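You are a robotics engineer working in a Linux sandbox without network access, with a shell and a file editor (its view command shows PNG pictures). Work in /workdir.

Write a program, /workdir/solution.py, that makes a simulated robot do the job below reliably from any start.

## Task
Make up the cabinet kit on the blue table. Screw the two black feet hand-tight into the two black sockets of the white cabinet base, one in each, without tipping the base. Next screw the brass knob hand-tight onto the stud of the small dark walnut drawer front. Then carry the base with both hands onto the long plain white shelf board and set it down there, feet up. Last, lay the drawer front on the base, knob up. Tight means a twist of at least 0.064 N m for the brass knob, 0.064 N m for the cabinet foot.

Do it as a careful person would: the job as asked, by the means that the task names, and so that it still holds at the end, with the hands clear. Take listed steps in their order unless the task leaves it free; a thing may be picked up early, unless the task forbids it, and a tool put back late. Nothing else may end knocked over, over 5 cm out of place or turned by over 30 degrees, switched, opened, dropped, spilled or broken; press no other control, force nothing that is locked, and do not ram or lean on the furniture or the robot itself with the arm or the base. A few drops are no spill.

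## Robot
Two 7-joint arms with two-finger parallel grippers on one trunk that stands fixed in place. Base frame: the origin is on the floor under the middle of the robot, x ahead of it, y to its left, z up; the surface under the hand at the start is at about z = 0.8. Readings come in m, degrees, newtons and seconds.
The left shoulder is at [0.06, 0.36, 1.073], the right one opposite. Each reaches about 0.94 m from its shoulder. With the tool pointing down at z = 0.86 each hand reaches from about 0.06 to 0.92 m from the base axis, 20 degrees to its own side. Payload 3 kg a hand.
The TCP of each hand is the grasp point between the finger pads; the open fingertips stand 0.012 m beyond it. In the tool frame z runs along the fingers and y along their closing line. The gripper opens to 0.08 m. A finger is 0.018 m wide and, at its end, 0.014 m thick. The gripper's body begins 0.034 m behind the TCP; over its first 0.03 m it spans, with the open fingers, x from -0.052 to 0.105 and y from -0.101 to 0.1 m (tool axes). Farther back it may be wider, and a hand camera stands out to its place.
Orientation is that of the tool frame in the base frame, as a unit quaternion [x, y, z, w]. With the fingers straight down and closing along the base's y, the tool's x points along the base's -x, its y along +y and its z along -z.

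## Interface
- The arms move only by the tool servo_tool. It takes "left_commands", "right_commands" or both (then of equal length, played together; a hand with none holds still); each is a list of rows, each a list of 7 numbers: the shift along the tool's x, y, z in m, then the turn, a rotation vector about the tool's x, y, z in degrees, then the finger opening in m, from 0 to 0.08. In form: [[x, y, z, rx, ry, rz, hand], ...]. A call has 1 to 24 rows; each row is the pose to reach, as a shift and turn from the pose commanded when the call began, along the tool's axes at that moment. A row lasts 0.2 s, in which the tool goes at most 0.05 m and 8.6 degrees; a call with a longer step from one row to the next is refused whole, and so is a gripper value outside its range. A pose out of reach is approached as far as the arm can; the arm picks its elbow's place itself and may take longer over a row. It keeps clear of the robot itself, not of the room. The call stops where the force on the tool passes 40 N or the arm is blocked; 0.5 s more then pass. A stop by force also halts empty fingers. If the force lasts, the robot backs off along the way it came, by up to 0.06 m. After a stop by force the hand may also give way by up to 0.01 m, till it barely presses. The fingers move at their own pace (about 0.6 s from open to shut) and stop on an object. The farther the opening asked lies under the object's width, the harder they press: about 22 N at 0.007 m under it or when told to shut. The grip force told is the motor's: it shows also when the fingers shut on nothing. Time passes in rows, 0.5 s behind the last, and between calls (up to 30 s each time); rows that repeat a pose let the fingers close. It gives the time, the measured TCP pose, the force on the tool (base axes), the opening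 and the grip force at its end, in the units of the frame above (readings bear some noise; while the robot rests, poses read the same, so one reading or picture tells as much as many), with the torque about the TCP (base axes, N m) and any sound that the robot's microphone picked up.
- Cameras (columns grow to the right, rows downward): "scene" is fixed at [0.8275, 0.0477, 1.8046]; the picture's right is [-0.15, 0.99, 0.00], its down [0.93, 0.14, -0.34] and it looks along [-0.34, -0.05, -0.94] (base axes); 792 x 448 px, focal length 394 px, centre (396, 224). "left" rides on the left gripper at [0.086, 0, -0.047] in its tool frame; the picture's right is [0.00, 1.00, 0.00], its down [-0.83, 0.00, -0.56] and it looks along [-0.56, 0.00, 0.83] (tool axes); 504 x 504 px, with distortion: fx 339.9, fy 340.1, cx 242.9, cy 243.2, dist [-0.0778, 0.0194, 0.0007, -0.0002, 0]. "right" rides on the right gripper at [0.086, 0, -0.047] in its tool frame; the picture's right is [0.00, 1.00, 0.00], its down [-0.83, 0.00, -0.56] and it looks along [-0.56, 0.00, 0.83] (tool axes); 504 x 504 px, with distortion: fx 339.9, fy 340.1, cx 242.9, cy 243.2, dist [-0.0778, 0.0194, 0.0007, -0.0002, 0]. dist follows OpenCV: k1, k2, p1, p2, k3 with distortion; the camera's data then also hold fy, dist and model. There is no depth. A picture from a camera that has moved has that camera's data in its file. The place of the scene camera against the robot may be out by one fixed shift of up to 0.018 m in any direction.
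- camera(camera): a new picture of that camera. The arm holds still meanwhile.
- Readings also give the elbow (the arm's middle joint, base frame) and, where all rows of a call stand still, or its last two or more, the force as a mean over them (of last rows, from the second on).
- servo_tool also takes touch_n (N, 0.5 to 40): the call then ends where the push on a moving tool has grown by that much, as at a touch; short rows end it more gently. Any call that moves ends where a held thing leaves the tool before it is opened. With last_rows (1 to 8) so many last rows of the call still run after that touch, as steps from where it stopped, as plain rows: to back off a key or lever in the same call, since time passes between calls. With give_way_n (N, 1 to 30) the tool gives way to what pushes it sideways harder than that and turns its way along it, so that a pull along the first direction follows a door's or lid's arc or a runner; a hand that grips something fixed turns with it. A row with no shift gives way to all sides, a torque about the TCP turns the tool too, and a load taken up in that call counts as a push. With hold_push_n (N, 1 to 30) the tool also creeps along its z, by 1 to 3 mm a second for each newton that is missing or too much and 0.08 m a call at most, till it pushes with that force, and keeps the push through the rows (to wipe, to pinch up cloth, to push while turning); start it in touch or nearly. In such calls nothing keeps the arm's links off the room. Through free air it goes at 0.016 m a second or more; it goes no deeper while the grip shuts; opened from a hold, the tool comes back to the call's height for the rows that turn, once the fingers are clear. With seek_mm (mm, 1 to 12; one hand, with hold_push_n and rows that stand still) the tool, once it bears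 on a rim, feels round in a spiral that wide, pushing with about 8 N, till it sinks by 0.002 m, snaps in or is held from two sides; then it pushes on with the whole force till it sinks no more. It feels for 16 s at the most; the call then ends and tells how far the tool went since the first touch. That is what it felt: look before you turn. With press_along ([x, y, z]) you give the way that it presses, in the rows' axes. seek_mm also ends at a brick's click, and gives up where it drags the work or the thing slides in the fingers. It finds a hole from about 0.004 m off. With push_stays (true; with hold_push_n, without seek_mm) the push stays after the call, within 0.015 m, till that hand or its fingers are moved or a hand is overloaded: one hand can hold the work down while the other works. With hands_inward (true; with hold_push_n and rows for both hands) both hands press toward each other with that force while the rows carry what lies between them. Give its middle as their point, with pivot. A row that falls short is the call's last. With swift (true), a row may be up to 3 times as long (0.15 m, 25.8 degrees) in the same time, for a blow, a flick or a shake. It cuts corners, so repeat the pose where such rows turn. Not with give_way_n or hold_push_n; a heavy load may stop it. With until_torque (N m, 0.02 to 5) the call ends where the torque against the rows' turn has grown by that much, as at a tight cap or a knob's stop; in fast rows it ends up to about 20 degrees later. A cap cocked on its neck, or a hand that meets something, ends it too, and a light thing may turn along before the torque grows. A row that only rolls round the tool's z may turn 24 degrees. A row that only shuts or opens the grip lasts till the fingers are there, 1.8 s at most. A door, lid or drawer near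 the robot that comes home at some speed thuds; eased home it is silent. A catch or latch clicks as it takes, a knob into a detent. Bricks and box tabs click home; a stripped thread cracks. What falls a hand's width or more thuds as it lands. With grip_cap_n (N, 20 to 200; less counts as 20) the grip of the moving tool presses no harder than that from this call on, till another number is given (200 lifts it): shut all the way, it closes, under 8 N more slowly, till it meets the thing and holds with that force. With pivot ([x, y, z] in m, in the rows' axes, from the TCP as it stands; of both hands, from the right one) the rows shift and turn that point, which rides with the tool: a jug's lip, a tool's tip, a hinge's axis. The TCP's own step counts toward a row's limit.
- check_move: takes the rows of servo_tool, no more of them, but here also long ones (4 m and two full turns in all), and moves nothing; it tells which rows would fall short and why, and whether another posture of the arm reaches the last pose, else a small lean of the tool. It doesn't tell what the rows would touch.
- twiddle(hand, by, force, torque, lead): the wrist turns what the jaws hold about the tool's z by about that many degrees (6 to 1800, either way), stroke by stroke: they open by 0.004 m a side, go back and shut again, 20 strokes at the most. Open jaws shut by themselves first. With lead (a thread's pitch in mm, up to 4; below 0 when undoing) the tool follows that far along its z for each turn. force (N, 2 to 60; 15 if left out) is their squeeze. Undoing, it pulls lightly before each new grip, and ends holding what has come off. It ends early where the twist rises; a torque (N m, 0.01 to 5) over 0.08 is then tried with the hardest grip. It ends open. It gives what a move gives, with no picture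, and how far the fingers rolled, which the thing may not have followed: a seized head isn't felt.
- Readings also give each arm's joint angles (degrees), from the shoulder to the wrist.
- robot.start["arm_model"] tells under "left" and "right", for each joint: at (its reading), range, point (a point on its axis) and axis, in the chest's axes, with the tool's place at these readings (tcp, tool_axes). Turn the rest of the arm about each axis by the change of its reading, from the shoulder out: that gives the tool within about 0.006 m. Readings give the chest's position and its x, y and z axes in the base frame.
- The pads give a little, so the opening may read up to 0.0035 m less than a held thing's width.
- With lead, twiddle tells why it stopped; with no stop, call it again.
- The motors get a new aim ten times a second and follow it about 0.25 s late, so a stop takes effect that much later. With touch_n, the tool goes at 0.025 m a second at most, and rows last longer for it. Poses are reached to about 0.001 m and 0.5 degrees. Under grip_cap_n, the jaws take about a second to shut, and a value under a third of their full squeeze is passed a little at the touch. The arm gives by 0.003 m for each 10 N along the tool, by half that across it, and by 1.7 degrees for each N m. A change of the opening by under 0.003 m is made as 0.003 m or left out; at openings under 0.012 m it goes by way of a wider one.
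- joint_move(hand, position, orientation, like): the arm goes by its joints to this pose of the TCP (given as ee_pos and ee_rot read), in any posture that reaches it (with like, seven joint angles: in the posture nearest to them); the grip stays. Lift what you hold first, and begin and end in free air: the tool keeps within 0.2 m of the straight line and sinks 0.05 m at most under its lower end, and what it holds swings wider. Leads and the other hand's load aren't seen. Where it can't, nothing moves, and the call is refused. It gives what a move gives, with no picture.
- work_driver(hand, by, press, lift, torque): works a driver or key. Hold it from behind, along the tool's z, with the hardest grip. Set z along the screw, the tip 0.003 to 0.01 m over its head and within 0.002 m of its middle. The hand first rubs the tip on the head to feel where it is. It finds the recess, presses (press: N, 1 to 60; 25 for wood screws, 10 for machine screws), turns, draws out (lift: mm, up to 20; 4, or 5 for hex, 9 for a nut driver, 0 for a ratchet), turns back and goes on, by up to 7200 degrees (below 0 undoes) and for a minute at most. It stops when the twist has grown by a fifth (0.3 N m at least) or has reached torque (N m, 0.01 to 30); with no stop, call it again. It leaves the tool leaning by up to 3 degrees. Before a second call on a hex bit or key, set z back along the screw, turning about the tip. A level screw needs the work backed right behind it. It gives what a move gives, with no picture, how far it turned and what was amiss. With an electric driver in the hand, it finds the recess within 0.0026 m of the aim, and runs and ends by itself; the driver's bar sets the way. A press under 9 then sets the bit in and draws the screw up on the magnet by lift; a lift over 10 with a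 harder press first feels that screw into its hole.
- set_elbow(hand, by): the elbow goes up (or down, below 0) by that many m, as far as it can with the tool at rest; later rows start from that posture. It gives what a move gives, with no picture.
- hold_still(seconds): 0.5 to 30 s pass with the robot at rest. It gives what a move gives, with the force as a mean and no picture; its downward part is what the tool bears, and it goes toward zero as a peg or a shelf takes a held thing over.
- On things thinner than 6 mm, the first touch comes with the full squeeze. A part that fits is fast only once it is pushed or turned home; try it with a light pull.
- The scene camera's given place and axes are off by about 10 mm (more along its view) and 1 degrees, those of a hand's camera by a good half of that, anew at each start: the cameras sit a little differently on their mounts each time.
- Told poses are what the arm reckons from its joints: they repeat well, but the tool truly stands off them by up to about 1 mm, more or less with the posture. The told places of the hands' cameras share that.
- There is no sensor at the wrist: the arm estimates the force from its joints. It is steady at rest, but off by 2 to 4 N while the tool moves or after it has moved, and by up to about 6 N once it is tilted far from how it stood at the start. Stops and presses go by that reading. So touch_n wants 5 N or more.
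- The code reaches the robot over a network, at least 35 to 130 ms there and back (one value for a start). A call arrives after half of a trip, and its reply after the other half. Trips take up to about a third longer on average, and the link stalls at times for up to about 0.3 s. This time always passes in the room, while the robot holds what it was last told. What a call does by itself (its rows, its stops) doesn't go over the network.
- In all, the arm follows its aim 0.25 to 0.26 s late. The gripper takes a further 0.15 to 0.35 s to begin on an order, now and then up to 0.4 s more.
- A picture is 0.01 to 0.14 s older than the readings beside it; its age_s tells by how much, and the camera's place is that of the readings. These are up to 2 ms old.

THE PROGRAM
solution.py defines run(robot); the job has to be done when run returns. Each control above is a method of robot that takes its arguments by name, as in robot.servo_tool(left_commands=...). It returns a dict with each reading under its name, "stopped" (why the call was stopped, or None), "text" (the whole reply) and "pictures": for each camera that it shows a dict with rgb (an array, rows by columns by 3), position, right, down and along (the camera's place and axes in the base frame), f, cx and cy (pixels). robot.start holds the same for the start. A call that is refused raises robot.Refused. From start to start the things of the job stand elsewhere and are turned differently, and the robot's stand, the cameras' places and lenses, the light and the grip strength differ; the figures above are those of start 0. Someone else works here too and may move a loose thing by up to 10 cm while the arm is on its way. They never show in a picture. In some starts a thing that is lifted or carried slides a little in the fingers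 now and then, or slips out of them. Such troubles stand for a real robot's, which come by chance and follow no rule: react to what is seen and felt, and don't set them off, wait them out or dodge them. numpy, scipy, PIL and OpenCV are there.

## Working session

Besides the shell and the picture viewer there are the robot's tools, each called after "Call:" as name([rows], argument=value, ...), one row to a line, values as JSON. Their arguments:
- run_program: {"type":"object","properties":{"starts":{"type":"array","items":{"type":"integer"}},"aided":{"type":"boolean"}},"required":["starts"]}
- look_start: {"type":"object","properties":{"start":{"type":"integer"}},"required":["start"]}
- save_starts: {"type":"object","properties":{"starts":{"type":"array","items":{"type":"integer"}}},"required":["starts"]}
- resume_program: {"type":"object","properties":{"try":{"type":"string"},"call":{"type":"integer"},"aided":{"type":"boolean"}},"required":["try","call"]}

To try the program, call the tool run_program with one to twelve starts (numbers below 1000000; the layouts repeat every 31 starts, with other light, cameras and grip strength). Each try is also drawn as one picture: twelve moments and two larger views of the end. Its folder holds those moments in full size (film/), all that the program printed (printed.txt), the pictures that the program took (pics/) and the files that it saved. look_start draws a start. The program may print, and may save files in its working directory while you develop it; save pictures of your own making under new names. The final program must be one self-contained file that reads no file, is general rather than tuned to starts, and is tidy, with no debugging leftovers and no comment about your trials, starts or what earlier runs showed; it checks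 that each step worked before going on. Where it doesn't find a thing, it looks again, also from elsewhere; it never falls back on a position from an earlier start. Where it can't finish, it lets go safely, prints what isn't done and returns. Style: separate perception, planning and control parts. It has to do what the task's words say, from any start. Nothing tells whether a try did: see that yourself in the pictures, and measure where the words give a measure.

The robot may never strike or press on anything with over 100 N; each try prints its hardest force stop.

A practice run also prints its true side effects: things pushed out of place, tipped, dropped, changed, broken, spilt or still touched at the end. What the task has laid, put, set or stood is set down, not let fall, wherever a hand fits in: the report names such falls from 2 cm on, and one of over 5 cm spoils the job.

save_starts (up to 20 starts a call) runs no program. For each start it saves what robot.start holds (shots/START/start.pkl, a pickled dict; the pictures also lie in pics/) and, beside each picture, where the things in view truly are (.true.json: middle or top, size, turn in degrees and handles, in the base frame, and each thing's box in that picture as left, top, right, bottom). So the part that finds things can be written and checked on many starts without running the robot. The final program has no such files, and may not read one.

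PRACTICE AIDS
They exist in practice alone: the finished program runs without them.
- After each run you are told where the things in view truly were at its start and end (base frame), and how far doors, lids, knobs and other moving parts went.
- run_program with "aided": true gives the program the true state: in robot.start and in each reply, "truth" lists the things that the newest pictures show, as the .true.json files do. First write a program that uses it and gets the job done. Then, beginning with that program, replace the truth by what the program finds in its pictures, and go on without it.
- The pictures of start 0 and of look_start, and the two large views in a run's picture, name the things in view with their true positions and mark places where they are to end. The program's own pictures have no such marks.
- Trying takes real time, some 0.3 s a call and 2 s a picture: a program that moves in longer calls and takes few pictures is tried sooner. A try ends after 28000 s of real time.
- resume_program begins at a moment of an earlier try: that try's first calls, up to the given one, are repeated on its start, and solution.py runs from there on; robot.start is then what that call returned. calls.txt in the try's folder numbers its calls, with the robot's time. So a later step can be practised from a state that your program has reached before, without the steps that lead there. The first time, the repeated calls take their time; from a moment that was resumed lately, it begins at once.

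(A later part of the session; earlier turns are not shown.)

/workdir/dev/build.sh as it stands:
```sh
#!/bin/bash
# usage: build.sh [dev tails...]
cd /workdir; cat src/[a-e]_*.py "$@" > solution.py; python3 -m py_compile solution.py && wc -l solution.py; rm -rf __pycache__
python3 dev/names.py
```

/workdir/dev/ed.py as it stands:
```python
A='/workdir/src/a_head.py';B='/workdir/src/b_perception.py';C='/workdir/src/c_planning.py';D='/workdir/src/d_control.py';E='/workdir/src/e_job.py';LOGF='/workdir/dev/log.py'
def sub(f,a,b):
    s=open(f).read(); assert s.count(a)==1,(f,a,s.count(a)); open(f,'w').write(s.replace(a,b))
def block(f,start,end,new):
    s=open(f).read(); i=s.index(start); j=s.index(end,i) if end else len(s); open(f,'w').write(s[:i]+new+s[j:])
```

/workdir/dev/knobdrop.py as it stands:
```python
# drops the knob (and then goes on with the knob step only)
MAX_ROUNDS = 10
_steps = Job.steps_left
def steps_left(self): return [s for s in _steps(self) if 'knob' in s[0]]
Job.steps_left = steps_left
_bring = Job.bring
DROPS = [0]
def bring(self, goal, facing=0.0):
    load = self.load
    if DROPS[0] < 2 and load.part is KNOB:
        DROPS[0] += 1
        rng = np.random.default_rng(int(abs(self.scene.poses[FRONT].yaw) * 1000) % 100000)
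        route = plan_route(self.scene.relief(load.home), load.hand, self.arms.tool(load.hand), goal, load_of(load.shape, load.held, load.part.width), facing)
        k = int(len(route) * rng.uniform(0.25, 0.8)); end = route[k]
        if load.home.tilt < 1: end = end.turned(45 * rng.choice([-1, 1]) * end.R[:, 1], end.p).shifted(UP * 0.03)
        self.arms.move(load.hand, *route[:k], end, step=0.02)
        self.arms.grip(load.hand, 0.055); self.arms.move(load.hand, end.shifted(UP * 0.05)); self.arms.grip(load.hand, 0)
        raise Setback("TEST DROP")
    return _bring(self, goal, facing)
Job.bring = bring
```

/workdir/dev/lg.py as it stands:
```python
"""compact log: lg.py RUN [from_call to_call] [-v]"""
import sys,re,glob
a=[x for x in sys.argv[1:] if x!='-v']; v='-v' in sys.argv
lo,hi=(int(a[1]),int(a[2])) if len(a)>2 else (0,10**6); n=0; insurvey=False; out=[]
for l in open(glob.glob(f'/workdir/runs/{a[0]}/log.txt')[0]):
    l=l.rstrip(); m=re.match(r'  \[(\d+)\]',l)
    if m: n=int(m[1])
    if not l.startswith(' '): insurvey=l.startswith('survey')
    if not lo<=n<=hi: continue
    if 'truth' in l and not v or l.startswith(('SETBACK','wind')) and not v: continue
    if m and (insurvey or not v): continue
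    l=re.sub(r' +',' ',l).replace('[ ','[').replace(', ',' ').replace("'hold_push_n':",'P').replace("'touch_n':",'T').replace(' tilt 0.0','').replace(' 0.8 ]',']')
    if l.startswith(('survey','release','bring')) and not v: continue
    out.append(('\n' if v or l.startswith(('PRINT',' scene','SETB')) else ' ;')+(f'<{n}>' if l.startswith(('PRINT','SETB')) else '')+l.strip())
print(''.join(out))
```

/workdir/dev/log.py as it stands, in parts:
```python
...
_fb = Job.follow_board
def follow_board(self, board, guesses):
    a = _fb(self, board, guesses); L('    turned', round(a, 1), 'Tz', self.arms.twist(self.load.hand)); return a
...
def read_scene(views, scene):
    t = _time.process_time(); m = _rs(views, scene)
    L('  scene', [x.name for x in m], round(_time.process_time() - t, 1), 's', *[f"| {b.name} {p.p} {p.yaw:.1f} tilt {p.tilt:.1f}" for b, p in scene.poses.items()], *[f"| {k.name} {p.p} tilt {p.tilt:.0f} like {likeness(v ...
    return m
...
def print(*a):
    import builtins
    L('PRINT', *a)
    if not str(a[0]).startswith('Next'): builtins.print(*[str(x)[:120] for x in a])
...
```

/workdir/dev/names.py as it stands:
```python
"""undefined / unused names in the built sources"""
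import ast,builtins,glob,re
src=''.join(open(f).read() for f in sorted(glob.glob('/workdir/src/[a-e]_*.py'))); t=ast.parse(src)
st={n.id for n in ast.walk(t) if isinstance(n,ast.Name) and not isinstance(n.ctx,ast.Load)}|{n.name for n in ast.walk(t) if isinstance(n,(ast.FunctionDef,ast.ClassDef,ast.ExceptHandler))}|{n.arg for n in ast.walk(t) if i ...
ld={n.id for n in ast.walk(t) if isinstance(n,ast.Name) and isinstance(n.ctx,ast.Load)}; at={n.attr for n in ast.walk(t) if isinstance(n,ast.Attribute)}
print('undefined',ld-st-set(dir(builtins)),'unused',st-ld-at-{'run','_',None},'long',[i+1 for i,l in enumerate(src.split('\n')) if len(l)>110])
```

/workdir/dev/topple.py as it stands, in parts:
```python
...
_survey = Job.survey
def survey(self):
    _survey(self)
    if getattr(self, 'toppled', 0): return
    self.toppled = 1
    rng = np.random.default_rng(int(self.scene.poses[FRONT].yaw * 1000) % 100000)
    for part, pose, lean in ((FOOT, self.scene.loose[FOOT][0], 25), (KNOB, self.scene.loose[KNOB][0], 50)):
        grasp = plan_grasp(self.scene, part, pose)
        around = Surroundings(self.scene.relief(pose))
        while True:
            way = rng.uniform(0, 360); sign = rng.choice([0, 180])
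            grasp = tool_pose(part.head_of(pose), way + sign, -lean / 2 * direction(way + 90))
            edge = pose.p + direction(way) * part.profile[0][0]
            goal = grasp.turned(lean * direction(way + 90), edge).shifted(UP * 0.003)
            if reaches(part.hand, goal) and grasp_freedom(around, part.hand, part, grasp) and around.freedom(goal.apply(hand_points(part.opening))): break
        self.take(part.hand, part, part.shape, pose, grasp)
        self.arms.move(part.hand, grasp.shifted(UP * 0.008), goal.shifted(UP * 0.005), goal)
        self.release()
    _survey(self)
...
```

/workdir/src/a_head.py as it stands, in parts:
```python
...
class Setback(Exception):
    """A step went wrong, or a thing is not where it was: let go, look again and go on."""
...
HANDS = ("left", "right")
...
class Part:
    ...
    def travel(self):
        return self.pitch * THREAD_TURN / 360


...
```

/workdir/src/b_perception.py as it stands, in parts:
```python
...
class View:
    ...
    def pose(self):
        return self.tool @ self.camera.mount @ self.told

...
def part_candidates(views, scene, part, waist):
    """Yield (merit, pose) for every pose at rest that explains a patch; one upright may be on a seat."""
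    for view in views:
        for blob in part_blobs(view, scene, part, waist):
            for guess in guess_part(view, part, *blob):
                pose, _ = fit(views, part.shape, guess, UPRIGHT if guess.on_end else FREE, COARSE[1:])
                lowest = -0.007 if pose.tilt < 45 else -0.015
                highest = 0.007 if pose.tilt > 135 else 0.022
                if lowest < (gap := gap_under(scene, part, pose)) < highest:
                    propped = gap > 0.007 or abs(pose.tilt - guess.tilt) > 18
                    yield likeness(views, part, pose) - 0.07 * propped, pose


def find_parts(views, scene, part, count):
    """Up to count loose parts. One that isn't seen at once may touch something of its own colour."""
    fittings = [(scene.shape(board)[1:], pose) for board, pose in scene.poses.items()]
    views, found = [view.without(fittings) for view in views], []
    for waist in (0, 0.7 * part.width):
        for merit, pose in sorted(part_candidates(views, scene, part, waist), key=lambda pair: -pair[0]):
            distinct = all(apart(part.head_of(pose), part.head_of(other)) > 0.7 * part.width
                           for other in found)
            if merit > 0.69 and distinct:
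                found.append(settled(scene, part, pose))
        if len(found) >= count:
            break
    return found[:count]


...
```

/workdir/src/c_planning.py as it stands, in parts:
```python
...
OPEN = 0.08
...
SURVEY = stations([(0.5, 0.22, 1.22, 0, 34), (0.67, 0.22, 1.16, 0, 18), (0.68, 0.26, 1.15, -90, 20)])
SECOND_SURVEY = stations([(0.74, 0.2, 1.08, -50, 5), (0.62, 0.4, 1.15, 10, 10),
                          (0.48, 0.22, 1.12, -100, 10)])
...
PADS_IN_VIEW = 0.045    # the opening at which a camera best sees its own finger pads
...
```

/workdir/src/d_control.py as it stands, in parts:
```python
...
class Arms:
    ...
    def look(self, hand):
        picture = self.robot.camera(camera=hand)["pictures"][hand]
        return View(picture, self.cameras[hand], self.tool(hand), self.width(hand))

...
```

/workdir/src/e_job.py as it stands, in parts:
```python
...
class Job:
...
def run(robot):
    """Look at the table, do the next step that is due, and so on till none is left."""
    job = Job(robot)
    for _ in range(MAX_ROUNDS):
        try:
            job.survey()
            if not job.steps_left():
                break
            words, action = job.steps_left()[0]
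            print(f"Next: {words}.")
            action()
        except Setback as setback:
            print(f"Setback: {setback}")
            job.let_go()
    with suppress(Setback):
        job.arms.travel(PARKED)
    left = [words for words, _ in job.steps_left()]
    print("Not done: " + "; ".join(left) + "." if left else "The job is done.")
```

```bash
cd /workdir/dev && cat > p10.py <<'E'
from ed import *
sub(B,'''- 0.07 * propped, pose''','''- 0.05 * propped - 0.02 * (pose.tilt > 1), pose''')
sub(B,'merit > 0.69 and','merit > 0.68 and')
block(E,'    def survey(self):','    def follow_board(','''    def survey(self, thorough):
        """Find the whole kit with both hand cameras; look from more sides if a thing is missing."""
        arms, views = self.arms, []
        for tour in [SURVEY + SECOND_SURVEY] if thorough else [SURVEY, SECOND_SURVEY]:
            for station in tour:
                arms.opening = {hand: OPEN if arms.cameras[hand].placed else PADS_IN_VIEW for hand in HANDS}
                arms.travel(station)
                views += [arms.look(hand) for hand in HANDS]
            missing = read_scene(views, self.scene)
            if not missing:
                return
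        raise Setback("not found: " + ", ".join(thing.name for thing in missing))

''')
sub(E,'''    job = Job(robot)
    for _ in range(MAX_ROUNDS):
        try:
            job.survey()
''','''    job, setbacks_in_a_row = Job(robot), 0
    for _ in range(MAX_ROUNDS):
        try:
            job.survey(thorough=setbacks_in_a_row > 1)
''')
sub(E,'''            action()
        except Setback as setback:
            print(f"Setback: {setback}")
''','''            action()
            setbacks_in_a_row = 0
        except Setback as setback:
            print(f"Setback: {setback}")
            setbacks_in_a_row += 1
''')
E
python3 p10.py; sed -i 's/def survey(self):/def survey(self, thorough):/; s/_survey(self)$/_survey(self, thorough)/' topple.py
sed -i 's/^MAX_ROUNDS = 10/MAX_ROUNDS = 9/; s/DROPS\[0\] < 2/DROPS[0] < 1/; s/int(abs(self.scene.poses\[FRONT\].yaw) \* 1000) % 100000/int(abs(self.scene.poses[FRONT].yaw) * 1000) % 100000 + 1/; s/UP \* 0.03)/UP * 0.02)/' knobdrop.py; cd ..; dev/build.sh dev/log.py dev/knobdrop.py
```

```text
1931 solution.py
undefined set() unused {'__matmul__', '__init__', '__post_init__'} long []
```

Call:
run_program(starts=[9,15,16,17,19,20], aided=true)

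```text
start 9: the program ran to its end; ended at 145 s after 72 calls; force stops 0; side effects: none; picture: runs/032_start9/film.png
truly, at the start (base frame, m): upturned cabinet base middle [0.7, 0.0, 0.815], turned -180.0 degrees; walnut drawer front middle [0.79, 0.268, 0.809], turned -65.0 degrees; white cabinet shelf middle [0.309, -0.002, 0.808], turned 89.0 degrees; cabinet foot middle [0.63, -0.2, 0.839], turned 90.0 degrees; brass knob middle [0.65, 0.2, 0.814], turned 90.0 degrees; cabinet foot middle [0.78, -0.2, 0.839], turned 90.0 degrees; meter power button middle [0.62, 0.415, 0.836], slid to -0.0 (shut 0.0, open 0.003); moisture meter middle [0.591, 0.415, 0.814], turned 90.0 degrees; nail batten middle [0.34, 0.42, 0.819], turned 92.0 degrees; driver direction slider middle [0.511, 0.566, 0.853], slid to 0.01 (shut 0.0, open 0.02)
truly, at the end (base frame, m): upturned cabinet base middle [0.7, 0.0, 0.815], turned -180.0 degrees; walnut drawer front middle [0.79, 0.268, 0.809], turned -73.0 degrees; white cabinet shelf middle [0.309, -0.002, 0.808], turned 89.0 degrees; meter power button middle [0.62, 0.415, 0.836], slid to -0.0 (shut 0.0, open 0.003); driver direction slider middle [0.511, 0.566, 0.853], slid to 0.01 (shut 0.0, open 0.02); moisture meter middle [0.591, 0.415, 0.814], turned 90.0 degrees; nail batten middle [0.34, 0.42, 0.819], turned 92.0 degrees; cordless driver middle [0.53, 0.587, 0.83], turned 90.0 degrees; driver trigger middle [0.52, 0.605, 0.83], slid to -0.0 (shut 0.0, open 0.008); cordless driver battery middle [0.638, 0.57, 0.83], turned 90.0 degrees; cabinet foot middle [0.63, -0.2, 0.839], turned 90.0 degrees; rubber mallet middle [0.255, 0.61, 0.829], turned -90.0 degrees; table fence middle [0.535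, -0.711, 0.82], slid to 0.0 (shut 0.0, open 0.42); brass knob middle [0.79, 0.268, 0.832], turned 63.0 degrees; cabinet foot middle [0.78, -0.2, 0.839], turned 90.0 degrees
truly, parts that move: meter power button slides from 0 (shut) to 3 (open) mm: -0 at the start, -0 to -0 on the way, -0 at the end; driver direction slider slides from 0 (shut) to 20 (open) mm: 10 at the start, 10 to 10 on the way, 10 at the end; first nail slides from 0 (shut) to 20 (open) mm: 0 at the start, 0 to 0 on the way, 0 at the end; driver trigger slides from 0 (shut) to 8 (open) mm: -0 at the start, -0 to -0 on the way, -0 at the end; driver chuck turns from 0 (shut) to 360 (open) degrees: -0 at the start, -0 to -0 on the way, -0 at the end; table fence slides from 0 (shut) to 420 (open) mm: 0 at the start, 0 to 0 on the way, 0 at the end
Setback: TEST DROP
The job is done.

start 15: the program ran to its end; ended at 147 s after 72 calls; force stops 0; side effects: none; picture: runs/032_start15/film.png
truly, at the start (base frame, m): upturned cabinet base middle [0.7, -0.1, 0.815], turned -180.0 degrees; walnut drawer front middle [0.765, 0.216, 0.809], turned 84.0 degrees; white cabinet shelf middle [0.36, -0.139, 0.808], turned 92.0 degrees; cabinet foot middle [0.63, -0.3, 0.839], turned 90.0 degrees; brass knob middle [0.65, 0.1, 0.814], turned 90.0 degrees; meter power button middle [0.62, 0.315, 0.836], slid to -0.0 (shut 0.0, open 0.003); moisture meter middle [0.591, 0.315, 0.814], turned 90.0 degrees; cabinet foot middle [0.78, -0.3, 0.839], turned 90.0 degrees; driver direction slider middle [0.511, 0.466, 0.853], slid to 0.01 (shut 0.0, open 0.02); cordless driver battery middle [0.638, 0.47, 0.83], turned 90.0 degrees; nail batten middle [0.34, 0.32, 0.819], turned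 92.0 degrees; cordless driver middle [0.53, 0.487, 0.83], turned 90.0 degrees
truly, at the end (base frame, m): upturned cabinet base middle [0.7, -0.1, 0.815], turned -180.0 degrees; walnut drawer front middle [0.768, 0.216, 0.809], turned 75.0 degrees; white cabinet shelf middle [0.36, -0.139, 0.808], turned 92.0 degrees; driver direction slider middle [0.511, 0.466, 0.853], slid to 0.01 (shut 0.0, open 0.02); cordless driver middle [0.53, 0.487, 0.83], turned 90.0 degrees; meter power button middle [0.62, 0.315, 0.836], slid to -0.0 (shut 0.0, open 0.003); cordless driver battery middle [0.638, 0.47, 0.83], turned 90.0 degrees; moisture meter middle [0.591, 0.315, 0.814], turned 90.0 degrees; cabinet foot middle [0.63, -0.3, 0.839], turned 90.0 degrees; nail batten middle [0.34, 0.32, 0.819], turned 92.0 degrees; rubber mallet middle [0.255, 0.51, 0.829], turned -90.0 degrees; cabinet foot middle [0.78, -0.3, 0.839], turned 90.0 degrees; brass knob middle [0.768, 0.216, 0.832], turned -78.0 degrees; hammer middle [0.38, 0.62, 0.816], turned 90.0 degrees; fence lock lever middle [0.513, -0.815, 0.852], turned to -0.0 degrees (shut 0.0, open 70.0)
truly, parts that move: meter power button slides from 0 (shut) to 3 (open) mm: -0 at the start, -0 to -0 on the way, -0 at the end; driver direction slider slides from 0 (shut) to 20 (open) mm: 10 at the start, 10 to 10 on the way, 10 at the end; first nail slides from 0 (shut) to 20 (open) mm: 0 at the start, 0 to 0 on the way, 0 at the end; second nail slides from 0 (shut) to 20 (open) mm: 0 at the start, 0 to 0 on the way, 0 at the end; driver trigger slides from 0 (shut) to 8 (open) mm: -0 at the start, -0 to -0 on the way, -0 at the end; fence lock lever turns from 0 (shut) to 70 (open) degrees: -0 at the start, -0 to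 -0 on the way, -0 at the end
Setback: TEST DROP
The job is done.

start 16: the program ran to its end; ended at 177 s after 88 calls; force stops 0; side effects: none; picture: runs/032_start16/film.png
truly, at the start (base frame, m): upturned cabinet base middle [0.75, -0.1, 0.815], turned 180.0 degrees; walnut drawer front middle [0.807, 0.181, 0.809], turned -98.0 degrees; white cabinet shelf middle [0.386, -0.138, 0.808], turned 79.0 degrees; cabinet foot middle [0.68, -0.3, 0.839], turned 90.0 degrees; meter power button middle [0.67, 0.315, 0.836], slid to -0.0 (shut 0.0, open 0.003); moisture meter middle [0.641, 0.315, 0.814], turned 90.0 degrees; brass knob middle [0.7, 0.1, 0.814], turned 90.0 degrees; nail batten middle [0.39, 0.32, 0.819], turned 92.0 degrees; cordless driver middle [0.58, 0.487, 0.83], turned 90.0 degrees; cabinet foot middle [0.83, -0.3, 0.839], turned 90.0 degrees; cordless driver battery middle [0.688, 0.47, 0.83], turned 90.0 degrees; rubber mallet middle [0.305, 0.51, 0.829], turned -90.0 degrees
truly, at the end (base frame, m): upturned cabinet base middle [0.75, -0.1, 0.815], turned 180.0 degrees; walnut drawer front middle [0.81, 0.182, 0.809], turned -106.0 degrees; white cabinet shelf middle [0.386, -0.138, 0.808], turned 79.0 degrees; driver direction slider middle [0.561, 0.466, 0.853], slid to 0.01 (shut 0.0, open 0.02); cordless driver middle [0.58, 0.487, 0.83], turned 90.0 degrees; first nail middle [0.392, 0.26, 0.854], slid to 0.0 (shut 0.0, open 0.02); nail batten middle [0.39, 0.32, 0.819], turned 92.0 degrees; meter power button middle [0.67, 0.315, 0.836], slid to -0.0 (shut 0.0, open 0.003); moisture meter middle [0.641, 0.315, 0.814], turned 90.0 degrees; cordless driver battery middle [0.688, 0.47, 0.83], turned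 90.0 degrees; cabinet foot middle [0.68, -0.3, 0.839], turned 90.0 degrees; hammer middle [0.43, 0.62, 0.816], turned 90.0 degrees; cabinet foot middle [0.83, -0.3, 0.839], turned 90.0 degrees
truly, parts that move: meter power button slides from 0 (shut) to 3 (open) mm: -0 at the start, -0 to -0 on the way, -0 at the end; first nail slides from 0 (shut) to 20 (open) mm: 0 at the start, 0 to 0 on the way, 0 at the end; second nail slides from 0 (shut) to 20 (open) mm: 0 at the start, 0 to 0 on the way, 0 at the end; driver direction slider slides from 0 (shut) to 20 (open) mm: 10 at the start, 10 to 10 on the way, 10 at the end; driver trigger slides from 0 (shut) to 8 (open) mm: -0 at the start, -0 to -0 on the way, -0 at the end
Setback: TEST DROP
The job is done.

start 17: the program ran to its end; ended at 207 s after 107 calls; force stops 0; side effects: none; picture: runs/032_start17/film.png
truly, at the start (base frame, m): upturned cabinet base middle [0.7, -0.1, 0.815], turned 180.0 degrees; walnut drawer front middle [0.731, 0.182, 0.809], turned 87.0 degrees; white cabinet shelf middle [0.35, -0.1, 0.808], turned 90.0 degrees; cabinet foot middle [0.63, -0.3, 0.839], turned 90.0 degrees; brass knob middle [0.65, 0.1, 0.814], turned 90.0 degrees; meter power button middle [0.62, 0.315, 0.836], slid to -0.0 (shut 0.0, open 0.003); moisture meter middle [0.591, 0.315, 0.814], turned 90.0 degrees; cabinet foot middle [0.78, -0.3, 0.839], turned 90.0 degrees; cordless driver battery middle [0.638, 0.47, 0.83], turned 90.0 degrees; cordless driver middle [0.53, 0.487, 0.83], turned 90.0 degrees; driver trigger middle [0.52, 0.505, 0.83], slid to -0.0 (shut 0.0, open 0.008)
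truly, at the end (base frame, m): upturned cabinet base middle [0.7, -0.1, 0.815], turned 180.0 degrees; walnut drawer front middle [0.732, 0.181, 0.809], turned 76.0 degrees; white cabinet shelf middle [0.35, -0.1, 0.808], turned 90.0 degrees; driver direction slider middle [0.511, 0.466, 0.853], slid to 0.01 (shut 0.0, open 0.02); cordless driver middle [0.53, 0.487, 0.83], turned 90.0 degrees; driver trigger middle [0.52, 0.505, 0.83], slid to -0.0 (shut 0.0, open 0.008); meter power button middle [0.62, 0.315, 0.836], slid to -0.0 (shut 0.0, open 0.003); cordless driver battery middle [0.638, 0.47, 0.83], turned 90.0 degrees; moisture meter middle [0.591, 0.315, 0.814], turned 90.0 degrees; cabinet foot middle [0.63, -0.3, 0.839], turned 90.0 degrees; nail batten middle [0.34, 0.32, 0.819], turned 92.0 degrees; rubber mallet middle [0.255, 0.51, 0.829], turned -90.0 degrees; cabinet foot middle [0.78, -0.3, 0.839], turned 90.0 degrees; brass knob middle [0.732, 0.181, 0.832], turned 79.0 degrees; printer power button middle [0.62, 0.712, 0.848], slid to -0.0 (shut 0.0, open 0.003); tape cover middle [0.545, 0.74, 0.857], turned to -0.0 degrees (shut 0.0, open 100.0)
truly, parts that move: meter power button slides from 0 (shut) to 3 (open) mm: -0 at the start, -0 to -0 on the way, -0 at the end; driver trigger slides from 0 (shut) to 8 (open) mm: -0 at the start, -0 to -0 on the way, -0 at the end; first nail slides from 0 (shut) to 20 (open) mm: 0 at the start, 0 to 0 on the way, 0 at the end; second nail slides from 0 (shut) to 20 (open) mm: 0 at the start, 0 to 0 on the way, 0 at the end; driver direction slider slides from 0 (shut) to 20 (open) mm: 10 at the start, 10 to 10 on the way, 10 at the end; fence lock lever turns from 0 (shut) to 70 (open) degrees: -0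 at the start, -0 to -0 on the way, -0 at the end; driver chuck turns from 0 (shut) to 360 (open) degrees: -0 at the start, -0 to -0 on the way, -0 at the end; printer power button slides from 0 (shut) to 3 (open) mm: -0 at the start, -0 to -0 on the way, -0 at the end
Setback: TEST DROP
Setback: a move was refused: row 1 steps farther than a row can; nothing moved
Setback: a move was refused: row 1 steps farther than a row can; nothing moved
Setback: a move was refused: row 1 steps farther than a row can; nothing moved
Setback: a move was refused: row 1 steps farther than a row can; nothing moved
The job is done.

start 19: the program ran to its end; ended at 218 s after 106 calls; force stops 0; side effects: none; picture: runs/032_start19/film.png
truly, at the start (base frame, m): upturned cabinet base middle [0.7, 0.0, 0.815], turned 180.0 degrees; walnut drawer front middle [0.789, 0.306, 0.809], turned -101.0 degrees; white cabinet shelf middle [0.35, 0.0, 0.808], turned 90.0 degrees; meter power button middle [0.62, 0.415, 0.836], slid to -0.0 (shut 0.0, open 0.003); brass knob middle [0.65, 0.2, 0.814], turned 90.0 degrees; moisture meter middle [0.591, 0.415, 0.814], turned 90.0 degrees; cabinet foot middle [0.63, -0.2, 0.839], turned 90.0 degrees; driver direction slider middle [0.511, 0.566, 0.853], slid to 0.01 (shut 0.0, open 0.02); cordless driver battery middle [0.638, 0.57, 0.83], turned 90.0 degrees; cabinet foot middle [0.78, -0.2, 0.839], turned 90.0 degrees; cordless driver middle [0.53, 0.587, 0.83], turned 90.0 degrees; nail batten middle [0.34, 0.42, 0.819], turned 92.0 degrees; driver trigger middle [0.52, 0.605, 0.83], slid to -0.0 (shut 0.0, open 0.008)
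truly, at the end (base frame, m): upturned cabinet base middle [0.7, 0.0, 0.815], turned 180.0 degrees; walnut drawer front middle [0.79, 0.305, 0.809], turned -108.0 degrees; white cabinet shelf middle [0.35, 0.0, 0.808], turned 90.0 degrees; meter power button middle [0.62, 0.415, 0.836], slid to -0.0 (shut 0.0, open 0.003); driver direction slider middle [0.511, 0.566, 0.853], slid to 0.01 (shut 0.0, open 0.02); moisture meter middle [0.591, 0.415, 0.814], turned 90.0 degrees; nail batten middle [0.34, 0.42, 0.819], turned 92.0 degrees; cordless driver middle [0.53, 0.587, 0.83], turned 90.0 degrees; driver trigger middle [0.52, 0.605, 0.83], slid to -0.0 (shut 0.0, open 0.008); cordless driver battery middle [0.638, 0.57, 0.83], turned 90.0 degrees; fence lock lever middle [0.512, -0.715, 0.852], turned to -0.0 degrees (shut 0.0, open 70.0); cabinet foot middle [0.63, -0.2, 0.839], turned 90.0 degrees; driver chuck middle [0.475, 0.678, 0.83], turned to -0.0 degrees (shut 0.0, open 360.0); table fence middle [0.535, -0.711, 0.82], slid to 0.0 (shut 0.0, open 0.42); brass knob middle [0.79, 0.305, 0.832], turned 53.0 degrees; cabinet foot middle [0.78, -0.2, 0.839], turned 90.0 degrees
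truly, parts that move: meter power button slides from 0 (shut) to 3 (open) mm: -0 at the start, -0 to -0 on the way, -0 at the end; driver direction slider slides from 0 (shut) to 20 (open) mm: 10 at the start, 10 to 10 on the way, 10 at the end; driver trigger slides from 0 (shut) to 8 (open) mm: -0 at the start, -0 to -0 on the way, -0 at the end; first nail slides from 0 (shut) to 20 (open) mm: 0 at the start, 0 to 0 on the way, 0 at the end; fence lock lever turns from 0 (shut) to 70 (open) degrees: -0 at the start, -0 to -0 on the way, -0 at the end; table fence slides from 0 (shut) to 420 (open) mm: 0 at the start, 0 to 0 on the way, 0 at the end; second nail slides from 0 (shut) to 20 (open) mm: 0 at the start, 0 to 0 on the way, 0 at the end; driver chuck turns from 0 (shut) to 360 (open) degrees: -0 at the start, -0 to -0 on the way, -0 at the end
Setback: TEST DROP
The job is done.

start 20: the program ran to its end; ended at 211 s after 104 calls; force stops 0; side effects: none; picture: runs/032_start20/film.png
truly, at the start (base frame, m): upturned cabinet base middle [0.75, -0.05, 0.815], turned -180.0 degrees; walnut drawer front middle [0.812, 0.198, 0.809], turned -65.0 degrees; white cabinet shelf middle [0.4, -0.05, 0.808], turned 90.0 degrees; meter power button middle [0.67, 0.365, 0.836], slid to -0.0 (shut 0.0, open 0.003); nail batten middle [0.39, 0.37, 0.819], turned 92.0 degrees; moisture meter middle [0.641, 0.365, 0.814], turned 90.0 degrees; brass knob middle [0.7, 0.15, 0.814], turned 90.0 degrees; cabinet foot middle [0.68, -0.25, 0.839], turned 90.0 degrees; driver direction slider middle [0.561, 0.516, 0.853], slid to 0.01 (shut 0.0, open 0.02); cordless driver middle [0.58, 0.537, 0.83], turned 90.0 degrees; rubber mallet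 middle [0.305, 0.56, 0.829], turned -90.0 degrees; driver trigger middle [0.57, 0.555, 0.83], slid to -0.0 (shut 0.0, open 0.008); cordless driver battery middle [0.688, 0.52, 0.83], turned 90.0 degrees; cabinet foot middle [0.83, -0.25, 0.839], turned 90.0 degrees; driver chuck middle [0.525, 0.628, 0.83], turned to -0.0 degrees (shut 0.0, open 360.0)
truly, at the end (base frame, m): upturned cabinet base middle [0.75, -0.051, 0.815], turned 180.0 degrees; walnut drawer front middle [0.798, 0.214, 0.809], turned -75.0 degrees; white cabinet shelf middle [0.4, -0.05, 0.808], turned 90.0 degrees; driver direction slider middle [0.561, 0.516, 0.853], slid to 0.01 (shut 0.0, open 0.02); first nail middle [0.392, 0.31, 0.854], slid to 0.0 (shut 0.0, open 0.02); nail batten middle [0.39, 0.37, 0.819], turned 92.0 degrees; cordless driver middle [0.58, 0.537, 0.83], turned 90.0 degrees; meter power button middle [0.67, 0.365, 0.836], slid to -0.0 (shut 0.0, open 0.003); driver trigger middle [0.57, 0.555, 0.83], slid to -0.0 (shut 0.0, open 0.008); moisture meter middle [0.641, 0.365, 0.814], turned 90.0 degrees; rubber mallet middle [0.305, 0.56, 0.829], turned -90.0 degrees; cordless driver battery middle [0.688, 0.52, 0.83], turned 90.0 degrees; driver chuck middle [0.525, 0.628, 0.83], turned to -0.0 degrees (shut 0.0, open 360.0); cabinet foot middle [0.68, -0.25, 0.839], turned 90.0 degrees; fence lock lever middle [0.563, -0.765, 0.852], turned to -0.0 degrees (shut 0.0, open 70.0); table fence middle [0.585, -0.761, 0.82], slid to 0.0 (shut 0.0, open 0.42)
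truly, parts that move: meter power button slides from 0 (shut) to 3 (open) mm: -0 at the start, -0 to -0 on the way, -0 at the end; driver direction slider slides from 0 (shut) to 20 (open) mm: 10 at the start, 10 to 10 on the way, 10 at the end; driver trigger slides from 0 (shut) to 8 (open) mm: -0 at the start, -0 to -0 on the way, -0 at the end; driver chuck turns from 0 (shut) to 360 (open) degrees: -0 at the start, -0 to -0 on the way, -0 at the end; first nail slides from 0 (shut) to 20 (open) mm: 0 at the start, 0 to 0 on the way, 0 at the end; second nail slides from 0 (shut) to 20 (open) mm: 0 at the start, 0 to 0 on the way, 0 at the end; fence lock lever turns from 0 (shut) to 70 (open) degrees: -0 at the start, -0 to -0 on the way, -0 at the end; table fence slides from 0 (shut) to 420 (open) mm: 0 at the start, 0 to 0 on the way, 0 at the end
Setback: TEST DROP
The job is done.
```

```bash
cd /workdir; ls; ls dev; wc -l src/*; cat dev/build.sh; cd dev; python3 lg.py 032_start17 -v 2>&1 | grep -n -i -B6 "refused" | head -80
```

```text
dev
pics
runs
shots
solution.py
src
start0
build.sh
camlib.py
colors.py
dr.py
ed.py
exp1.py
exp2.py
exp3.py
exp4.py
exp5.py
good_021.py
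kn.sh
knobdrop.py
lay.py
lg.py
lib0.py
log.py
m.png
m2.png
mont.py
names.py
off.py
p1.py
p10.py
p2.py
p3.py
p4.py
p5.py
p6.py
p7.py
p8.py
p9.py
rec.py
short.py
st.py
summ.py
t1.py
t10.py
t11.py
t12.py
t13.py
t14.py
t15.py
t16.py
t17.py
t18.py
t19.py
t2.py
t20.py
t20b.py
t21.py
t22.py
t23.py
t24.py
t25.py
t26.py
t27.py
t28.py
t29.py
t3.py
t30.py
t31.py
t32.py
t33.py
t4.py
t5.py
t6.py
t7.py
t8.py
t9.py
topple.py
tz.py
x1.py
x2.py
  255 src/a_head.py
  588 src/b_perception.py
  487 src/c_planning.py
  154 src/d_control.py
  334 src/e_job.py
 1818 total
#!/bin/bash
# usage: build.sh [dev tails...]
cd /workdir; cat src/[a-e]_*.py "$@" > solution.py; python3 -m py_compile solution.py && wc -l solution.py; rm -rf __pycache__
python3 dev/names.py
57-touch 1.2
58-release
59-truth knob [0.599 0.197 0.814] -93.0 0
60-[37] t 77.7 1 r [0.6074 0.1962 0.8258] roll 111/70 lean 30.0 F [1.9 -0.3 0.7] Tz -0.05 w 0.055
61-[38] t 78.8 3 r [0.5819 0.1848 0.8728] roll 110/69 lean 30.0 F [2.8 -1.6 -0.6] Tz -0.07 w 0.055
62-survey
63:<40>SETBACK in survey a move was refused: row 1 steps farther than a row can; nothing moved
64:<40>PRINT Setback: a move was refused: row 1 steps farther than a row can; nothing moved
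65-let_go
66-survey
67:<42>SETBACK in survey a move was refused: row 1 steps farther than a row can; nothing moved
68:<42>PRINT Setback: a move was refused: row 1 steps farther than a row can; nothing moved
69-let_go
70-survey
71:<44>SETBACK in survey a move was refused: row 1 steps farther than a row can; nothing moved
72:<44>PRINT Setback: a move was refused: row 1 steps farther than a row can; nothing moved
73-let_go
74-survey
75:<46>SETBACK in survey a move was refused: row 1 steps farther than a row can; nothing moved
76:<46>PRINT Setback: a move was refused: row 1 steps farther than a row can; nothing moved
```

```bash
cd /workdir; cat src/a_head.py src/d_control.py
```

```text
"""Make up the cabinet kit: feet into the base, knob onto the drawer front,
base onto the shelf with both hands, drawer front onto the base.

The file has five parts: geometry and the kit's shapes, perception, planning,
control, and the job. Lengths are in m, angles in degrees, forces in N.
"""
from contextlib import suppress
from copy import copy
from dataclasses import dataclass, field
from functools import cache, partial
from itertools import product

import cv2
import numpy as np
from scipy import ndimage
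from scipy.spatial import ConvexHull
from scipy.spatial.transform import Rotation


class Setback(Exception):
    """A step went wrong, or a thing is not where it was: let go, look again and go on."""


# =============================================================================
# Geometry and the kit's shapes
# =============================================================================

UP = np.array([0.0, 0.0, 1.0])
HANDS = ("left", "right")


def turn(vector):
    """Rotation matrix of a rotation vector in degrees."""
    return Rotation.from_rotvec(np.array(vector, float), degrees=True).as_matrix()


def turn_vector(matrix):
    return Rotation.from_matrix(matrix).as_rotvec(degrees=True)


def wrap(angle, period=360.0):
    return (angle + period / 2) % period - period / 2


def heading(vector):
    return float(np.degrees(np.arctan2(vector[1], vector[0])))


def direction(angle):
    return turn(UP * angle)[:, 0]


def at_height(point, z):
    return np.array([point[0], point[1], z])


def apart(a, b):
    """Distance of points as seen from above."""
    return np.linalg.norm(np.asarray(a)[..., :2] - np.asarray(b)[..., :2], axis=-1)


def lean_of(axis):
    """The level rotation vector that takes the vertical to this axis."""
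    hinge = np.cross(UP, axis)
    size = np.linalg.norm(hinge)
    angle = np.degrees(np.arctan2(size, axis[2]))
    return hinge / size * angle if size > 1e-9 else np.array([angle, 0.0, 0.0])


@dataclass(eq=False)
class Pose:
    p: np.ndarray
    R: np.ndarray = field(default_factory=lambda: np.eye(3))

    def apply(self, points):
        return np.asarray(points) @ self.R.T + self.p

    def __matmul__(self, other):
        return Pose(self.apply(other.p), self.R @ other.R)

    def inverse(self):
        return Pose(-self.R.T @ self.p, self.R.T)

    def shifted(self, by):
        return Pose(self.p + by, self.R)

    def at(self, z):
        return Pose(at_height(self.p, z), self.R)

    def turned(self, vector, about):
        """This pose, turned about a point."""
        rotation = turn(vector)
        return Pose(about + rotation @ (self.p - about), rotation @ self.R)

    @property
    def axis(self):
        return self.R[:, 2]

    @property
    def yaw(self):
        return heading(self.R[:, 0])

    @property
    def tilt(self):
        return float(np.linalg.norm(lean_of(self.axis)))

    @property
    def on_end(self):
        """Upright or upside down."""
        return abs(self.axis[2]) > 0.9998


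ORIGIN = Pose(np.zeros(3))


def level_pose(point, z, yaw=0.0):
    return Pose(at_height(point, z), turn(UP * yaw))


class Piece:
    """A convex solid of one colour, with sample points along its edges in a range of heights."""

    def __init__(self, vertices, colour, spacing, lowest=-1.0, highest=1.0):
        self.vertices, self.colour = np.array(vertices, float), colour
        hull = ConvexHull(self.vertices)
        self.planes = np.unique(hull.equations.round(7), axis=0)
        samples = []
        for face, neighbours in enumerate(hull.neighbors):
            for other in neighbours[neighbours > face]:
                first, second = hull.equations[[face, other], :3]
                a, b = self.vertices[np.intersect1d(hull.simplices[face], hull.simplices[other])]
                if first @ second > 0.9999 or not lowest < min(a[2], b[2]) < highest:
                    continue
                length = np.linalg.norm(b - a)
                count = max(1, round(length / spacing))
                samples += [(a + (b - a) * (k + 0.5) / count, (b - a) / length, first, second)
                            for k in range(count)]
        self.points, self.tangents, self.face_a, self.face_b = np.reshape(samples, (-1, 4, 3)).swapaxes(0, 1)

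    def crossed_by(self, eye, rays, until):
        """Which of the lines eye + t * ray, with 0 < t < until, pass through the solid."""
        slope = rays @ self.planes[:, :3].T
        slope[slope == 0] = 1e-12
        t = -(self.planes[:, :3] @ eye + self.planes[:, 3] + 1e-4) / slope
        enters = np.where(slope < 0, t, 0).max(axis=1)
        leaves = np.where(slope > 0, t, until).min(axis=1)
        return enters < np.minimum(leaves, until)


def slab(size, colour, spacing):
    """A board. Only its top edges are used: the lower ones lie in its own shadow."""
    rounded = size - [0.0008, 0.0008, 0.0004]
    corners = np.array(list(product((-0.5, 0.5), (-0.5, 0.5), (0, 1)))) * rounded
    return [Piece(corners, colour, spacing, lowest=size[2] / 2)]


def lathe(profile, colour, spacing, origin, highest=1.0):
    """A round part, from (radius, height) pairs, bottom first."""
    circle = np.array([direction(angle) for angle in range(0, 360, 10)])
    rings = [circle * radius + UP * z + origin for radius, z in profile]
    return [Piece(np.vstack([low, high]), colour, spacing, highest=highest)
            for low, high in zip(rings, rings[1:]) if high[0, 2] > low[0, 2]]


def vertices_of(shape):
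    return np.vstack([piece.vertices for piece in shape])


def pad_shape(opening):
    """The black finger pads, in the tool frame."""
    boxes = [((-0.0086, 0.0079), (-0.0003, 0.0079)), ((0.0077, 0.008), (0.0005, 0.0095))]
    return [Piece(list(product(x, side * (opening / 2 + np.array(y)), (-0.0054, 0.0106))),
                  "black", 0.001) for side in (-1, 1) for x, y in boxes]


TABLE_Z = 0.8
SHELF_SIZE = np.array([0.55, 0.30, 0.016])
BASE_SIZE = np.array([0.30, 0.20, 0.018])
FRONT_SIZE = np.array([0.16, 0.09, 0.018])
SOCKETS = np.array([[0.09, 0, 0.03], [-0.09, 0, 0.03]])   # their tops, on the base
STUD = UP * FRONT_SIZE[2]                                 # its root, on the drawer front
STUD_LENGTH = 0.007
THREAD_TURN = 540.0                                       # from where a thread takes to its seat

SOCKET_PROFILE = [(0.0246, -0.012), (0.0246, 0)]
FOOT_PROFILE = [(0.0145, 0), (0.0145, 0.0652), (0.0273, 0.0652), (0.0273, 0.0785)]
KNOB_PROFILE = [(0.0108, 0), (0.0078, 0.003), (0.0078, 0.011), (0.0156, 0.0178), (0.0157, 0.0248),
                (0.0089, 0.0297)]

SOCKET_SHAPES = [lathe(SOCKET_PROFILE, "black", 0.003, socket) for socket in SOCKETS]


@dataclass(eq=False)
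class Part:
    """A kind of screw-on part. Its frame has the origin under it and z along its axis."""
    name: str
    hand: str
    colour: str
    profile: list
    glare: float        # in the hand, its outline above this height mirrors the room
    width: float        # of the head, by which it is held
    head: float         # height of the head's middle
    opening: float      # of the fingers round the head
    pitch: float        # of the thread
    seat_push: float    # keeps the board from turning until the twist is well over hand-tight
    stand_off: float    # held this far beyond its seat, it leaves the seat in the camera's view
    lying_tilt: float   # of its axis when it lies on its side
    righting: float     # it rights itself when let go with this tilt

    def __post_init__(self):
        self.shape = self.shape_at(np.zeros(3))
        self.shape_in_hand = self.shape_at(np.zeros(3), self.glare)

    def shape_at(self, origin, highest=1.0):
        return lathe(self.profile, self.colour, self.width / 15, origin, highest)

    def head_of(self, pose):
        return pose.apply(UP * self.head)

    @property
    def travel(self):
        return self.pitch * THREAD_TURN / 360


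FOOT = Part("foot", "right", "black", FOOT_PROFILE, glare=np.inf, width=0.056, head=0.072, opening=0.08,
            pitch=0.003, seat_push=5, stand_off=0.038, lying_tilt=79, righting=0)
KNOB = Part("knob", "left", "brass", KNOB_PROFILE, glare=0.028, width=0.032, head=0.021, opening=0.055,
            pitch=0.002, seat_push=12, stand_off=0.01, lying_tilt=75, righting=15)


@dataclass(eq=False)
class Board:
    """A kind of board. Its frame has the origin under its middle and x along its length."""
    name: str
    size: np.ndarray
    bare: list
    part: Part = None
    seats: tuple = ()   # where its parts sit when they are screwed home

    def __post_init__(self):
        self.fittings = [self.part.shape_at(seat) for seat in self.seats]

    def rim(self, pose):
        return pose.apply(self.bare[0].points)

    def inset(self, pose, points):
        """How far points lie inside the board's outline, as seen from above."""
        local = (np.asarray(points) - pose.p) @ turn(UP * pose.yaw)
        return np.min(self.size[:2] / 2 - np.abs(local[..., :2]), axis=-1)


SHELF = Board("shelf", SHELF_SIZE, slab(SHELF_SIZE, "white", 0.012))
BASE = Board("base", BASE_SIZE, sum(SOCKET_SHAPES, slab(BASE_SIZE, "white", 0.008)), FOOT, SOCKETS)
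FRONT = Board("drawer front", FRONT_SIZE, slab(FRONT_SIZE, "walnut", 0.004), KNOB, [STUD])
BOARDS = (SHELF, BASE, FRONT)


# =============================================================================
# Control
# =============================================================================

class Arms:
    """The robot's controls, spoken to in poses of the base frame."""

    ROWS, ROW_SHIFT, ROW_TURN = 24, 0.042, 7.4
    SAFE_Z = 0.97       # a tool at this height passes over everything on the table
    TOUCH, GUARD, DRAG_PUSH = 6, 10, 10

    def __init__(self, robot):
        self.robot = robot
        self.readings = dict(robot.start)
        self.opening = {hand: OPEN for hand in HANDS}
        self.cameras = {hand: Camera() for hand in HANDS}

    # --- Readings ------------------------------------------------------------

    def tool(self, hand):
        rotation = Rotation.from_quat(self.readings[f"{hand}_ee_rot"]).as_matrix()
        return Pose(np.array(self.readings[f"{hand}_ee_pos"]), rotation)

    def width(self, hand):
        return self.readings[f"{hand}_gripper_width"]

    def twist(self, hand):
        return self.readings[f"{hand}_wrist_torque"][2]

    def roll(self, hand):
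        """How far the last joint stands anticlockwise from the middle of its range."""
        middle = np.mean(self.robot.start["arm_model"][hand]["range"][6])
        return SIDE[hand] * (self.readings[f"{hand}_joint angles"][6] - middle)

    def span(self):
        return np.linalg.norm(self.tool("left").p - self.tool("right").p)

    def is_shut(self, hand):
        return self.width(hand) < 0.01

    def holds(self, hand, part):
        return self.opening[hand] == 0 and abs(self.width(hand) - part.width + 0.002) < 0.005

    def look(self, hand):
        picture = self.robot.camera(camera=hand)["pictures"][hand]
        return View(picture, self.cameras[hand], self.tool(hand), self.width(hand))

    # --- Moves through free air ----------------------------------------------

    def servo(self, rows, **options):
        """Play rows of (shift, turn) in each hand's axes; returns whether a touch ended them."""
        commands = {f"{hand}_commands": [[*map(float, row), self.opening[hand]] for row in own]
                    for hand, own in rows.items()}
        try:
            self.readings.update(self.robot.servo_tool(**commands, **options))
        except self.robot.Refused as refusal:
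            raise Setback(f"a move was refused: {refusal}") from refusal
        stopped = self.readings["stopped"]
        if stopped and ("touch_n" not in options or "left the tool" in stopped):
            raise Setback(stopped)
        return bool(stopped)

    def grip(self, hand, opening):
        self.opening[hand] = float(opening)
        self.servo({hand: np.zeros((1, 6))})

    def path(self, hand, goals, step):
        """Poses a row apart, in straight lines through the goals and within the wrist's range."""
        roll = self.roll(hand)
        states = [state_of(hand, self.tool(hand), roll)]
        for goal in goals:
            roll = states[-1][3] - middle_yaw(hand, states[-1][:3])
            states += [*states_between(states[-1], state_of(hand, goal, np.clip(roll, -25, 25)),
                                       step, self.ROW_TURN)]
        return [pose_of(state) for state in states[1:]]

    def follow(self, goals, step, **options):
        """Take each hand through its goals; returns whether a touch ended that."""
        paths = {hand: self.path(hand, own, step) for hand, own in goals.items()}
        length = max(map(len, paths.values()))
        paths = {hand: path + path[-1:] * (length - len(path)) for hand, path in paths.items()}
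        for first in range(0, length, self.ROWS):
            rows = {hand: [difference(self.tool(hand).inverse() @ pose, ORIGIN)
                           for pose in path[first:first + self.ROWS]] for hand, path in paths.items()}
            if self.servo(rows, **options):
                return True
        return False

    def is_at(self, hand, goal):
        miss = difference(self.tool(hand), goal)
        return np.linalg.norm(miss[:3]) < 0.004 and np.linalg.norm(miss[3:]) < 2.5

    def move_all(self, goals, step=ROW_SHIFT, **options):
        """Like follow, but the hands have to arrive."""
        for _ in range(2):
            if self.follow(goals, step, **options):
                raise Setback("a hand met something on its way")
            if all(self.is_at(hand, own[-1]) for hand, own in goals.items()):
                return
            goals = {hand: own[-1:] for hand, own in goals.items()}
        raise Setback("a hand fell short of its goal")

    def move(self, hand, *goals, step=ROW_SHIFT):
        self.move_all({hand: goals}, step)

    def travel(self, goals):
        """Take empty hands to their goals by way of the free air above the table."""
        routes = {}
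        for hand, goal in goals.items():
            ends = [pose.at(max(pose.p[2], self.SAFE_Z)) for pose in (self.tool(hand), goal)]
            routes[hand] = [*ends, goal]
        self.move_all(routes)

    # --- Moves in touch ------------------------------------------------------

    def approach(self, goals):
        """Go slowly to goals that lie close to things, and stop at any touch."""
        self.move_all({hand: [goal] for hand, goal in goals.items()}, 0.005, touch_n=self.GUARD)

    def touch_down(self, hand, z):
        """Sink till something is met, which should be at tool height z; returns how much higher."""
        if not self.follow({hand: [self.tool(hand).at(z - 0.008)]}, 0.002, touch_n=self.TOUCH):
            raise Setback(f"the {hand} hand met nothing under it")
        return self.tool(hand).p[2] - z

    def screw(self, hand, held, angle, push):
        """Turn a held part clockwise about its own axis, pressing along it."""
        calls = int(angle / (self.ROWS * self.ROW_TURN)) + 1
        count = max(int(angle / calls / self.ROW_TURN) + 1, 3)
        rows = [difference(ORIGIN.turned(-held.axis * step, held.p), ORIGIN)
                for step in np.linspace(0, angle / calls, count + 1)[1:]]
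        for _ in range(calls):
            self.servo({hand: rows}, hold_push_n=push, press_along=(-held.axis).tolist())

    def drag(self, hand, shift):
        """Press down on what the fingertips touch and slide it over the table."""
        press = dict(hold_push_n=self.DRAG_PUSH, press_along=(-UP @ self.tool(hand).R).tolist())
        self.servo({hand: np.zeros((3, 6))}, **press)
        self.follow({hand: [self.tool(hand).shifted(shift)]}, 0.008, **press)

    def bear(self, before, after, count, squeeze):
        """Press the hands toward each other while they go as one from some poses to others."""
        places = {hand: self.tool(hand).p for hand in HANDS}
        middle = np.mean(list(places.values()), axis=0)
        shift = np.mean([tool.p for tool in after.values()], axis=0) - middle
        shares, rows = np.linspace(0, 1, count + 1)[1:, None], {}
        for hand, tool in before.items():
            spin = difference(after[hand], tool)[3:]
            shift[2] = after[hand].p[2] - Pose(places[hand]).turned(spin, middle).p[2]
            rows[hand] = shares * np.hstack([shift @ tool.R, spin @ tool.R])
        pivot = (middle - places["right"]) @ before["right"].R
        self.servo(rows, hold_push_n=squeeze, hands_inward=True, pivot=pivot.tolist())
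```

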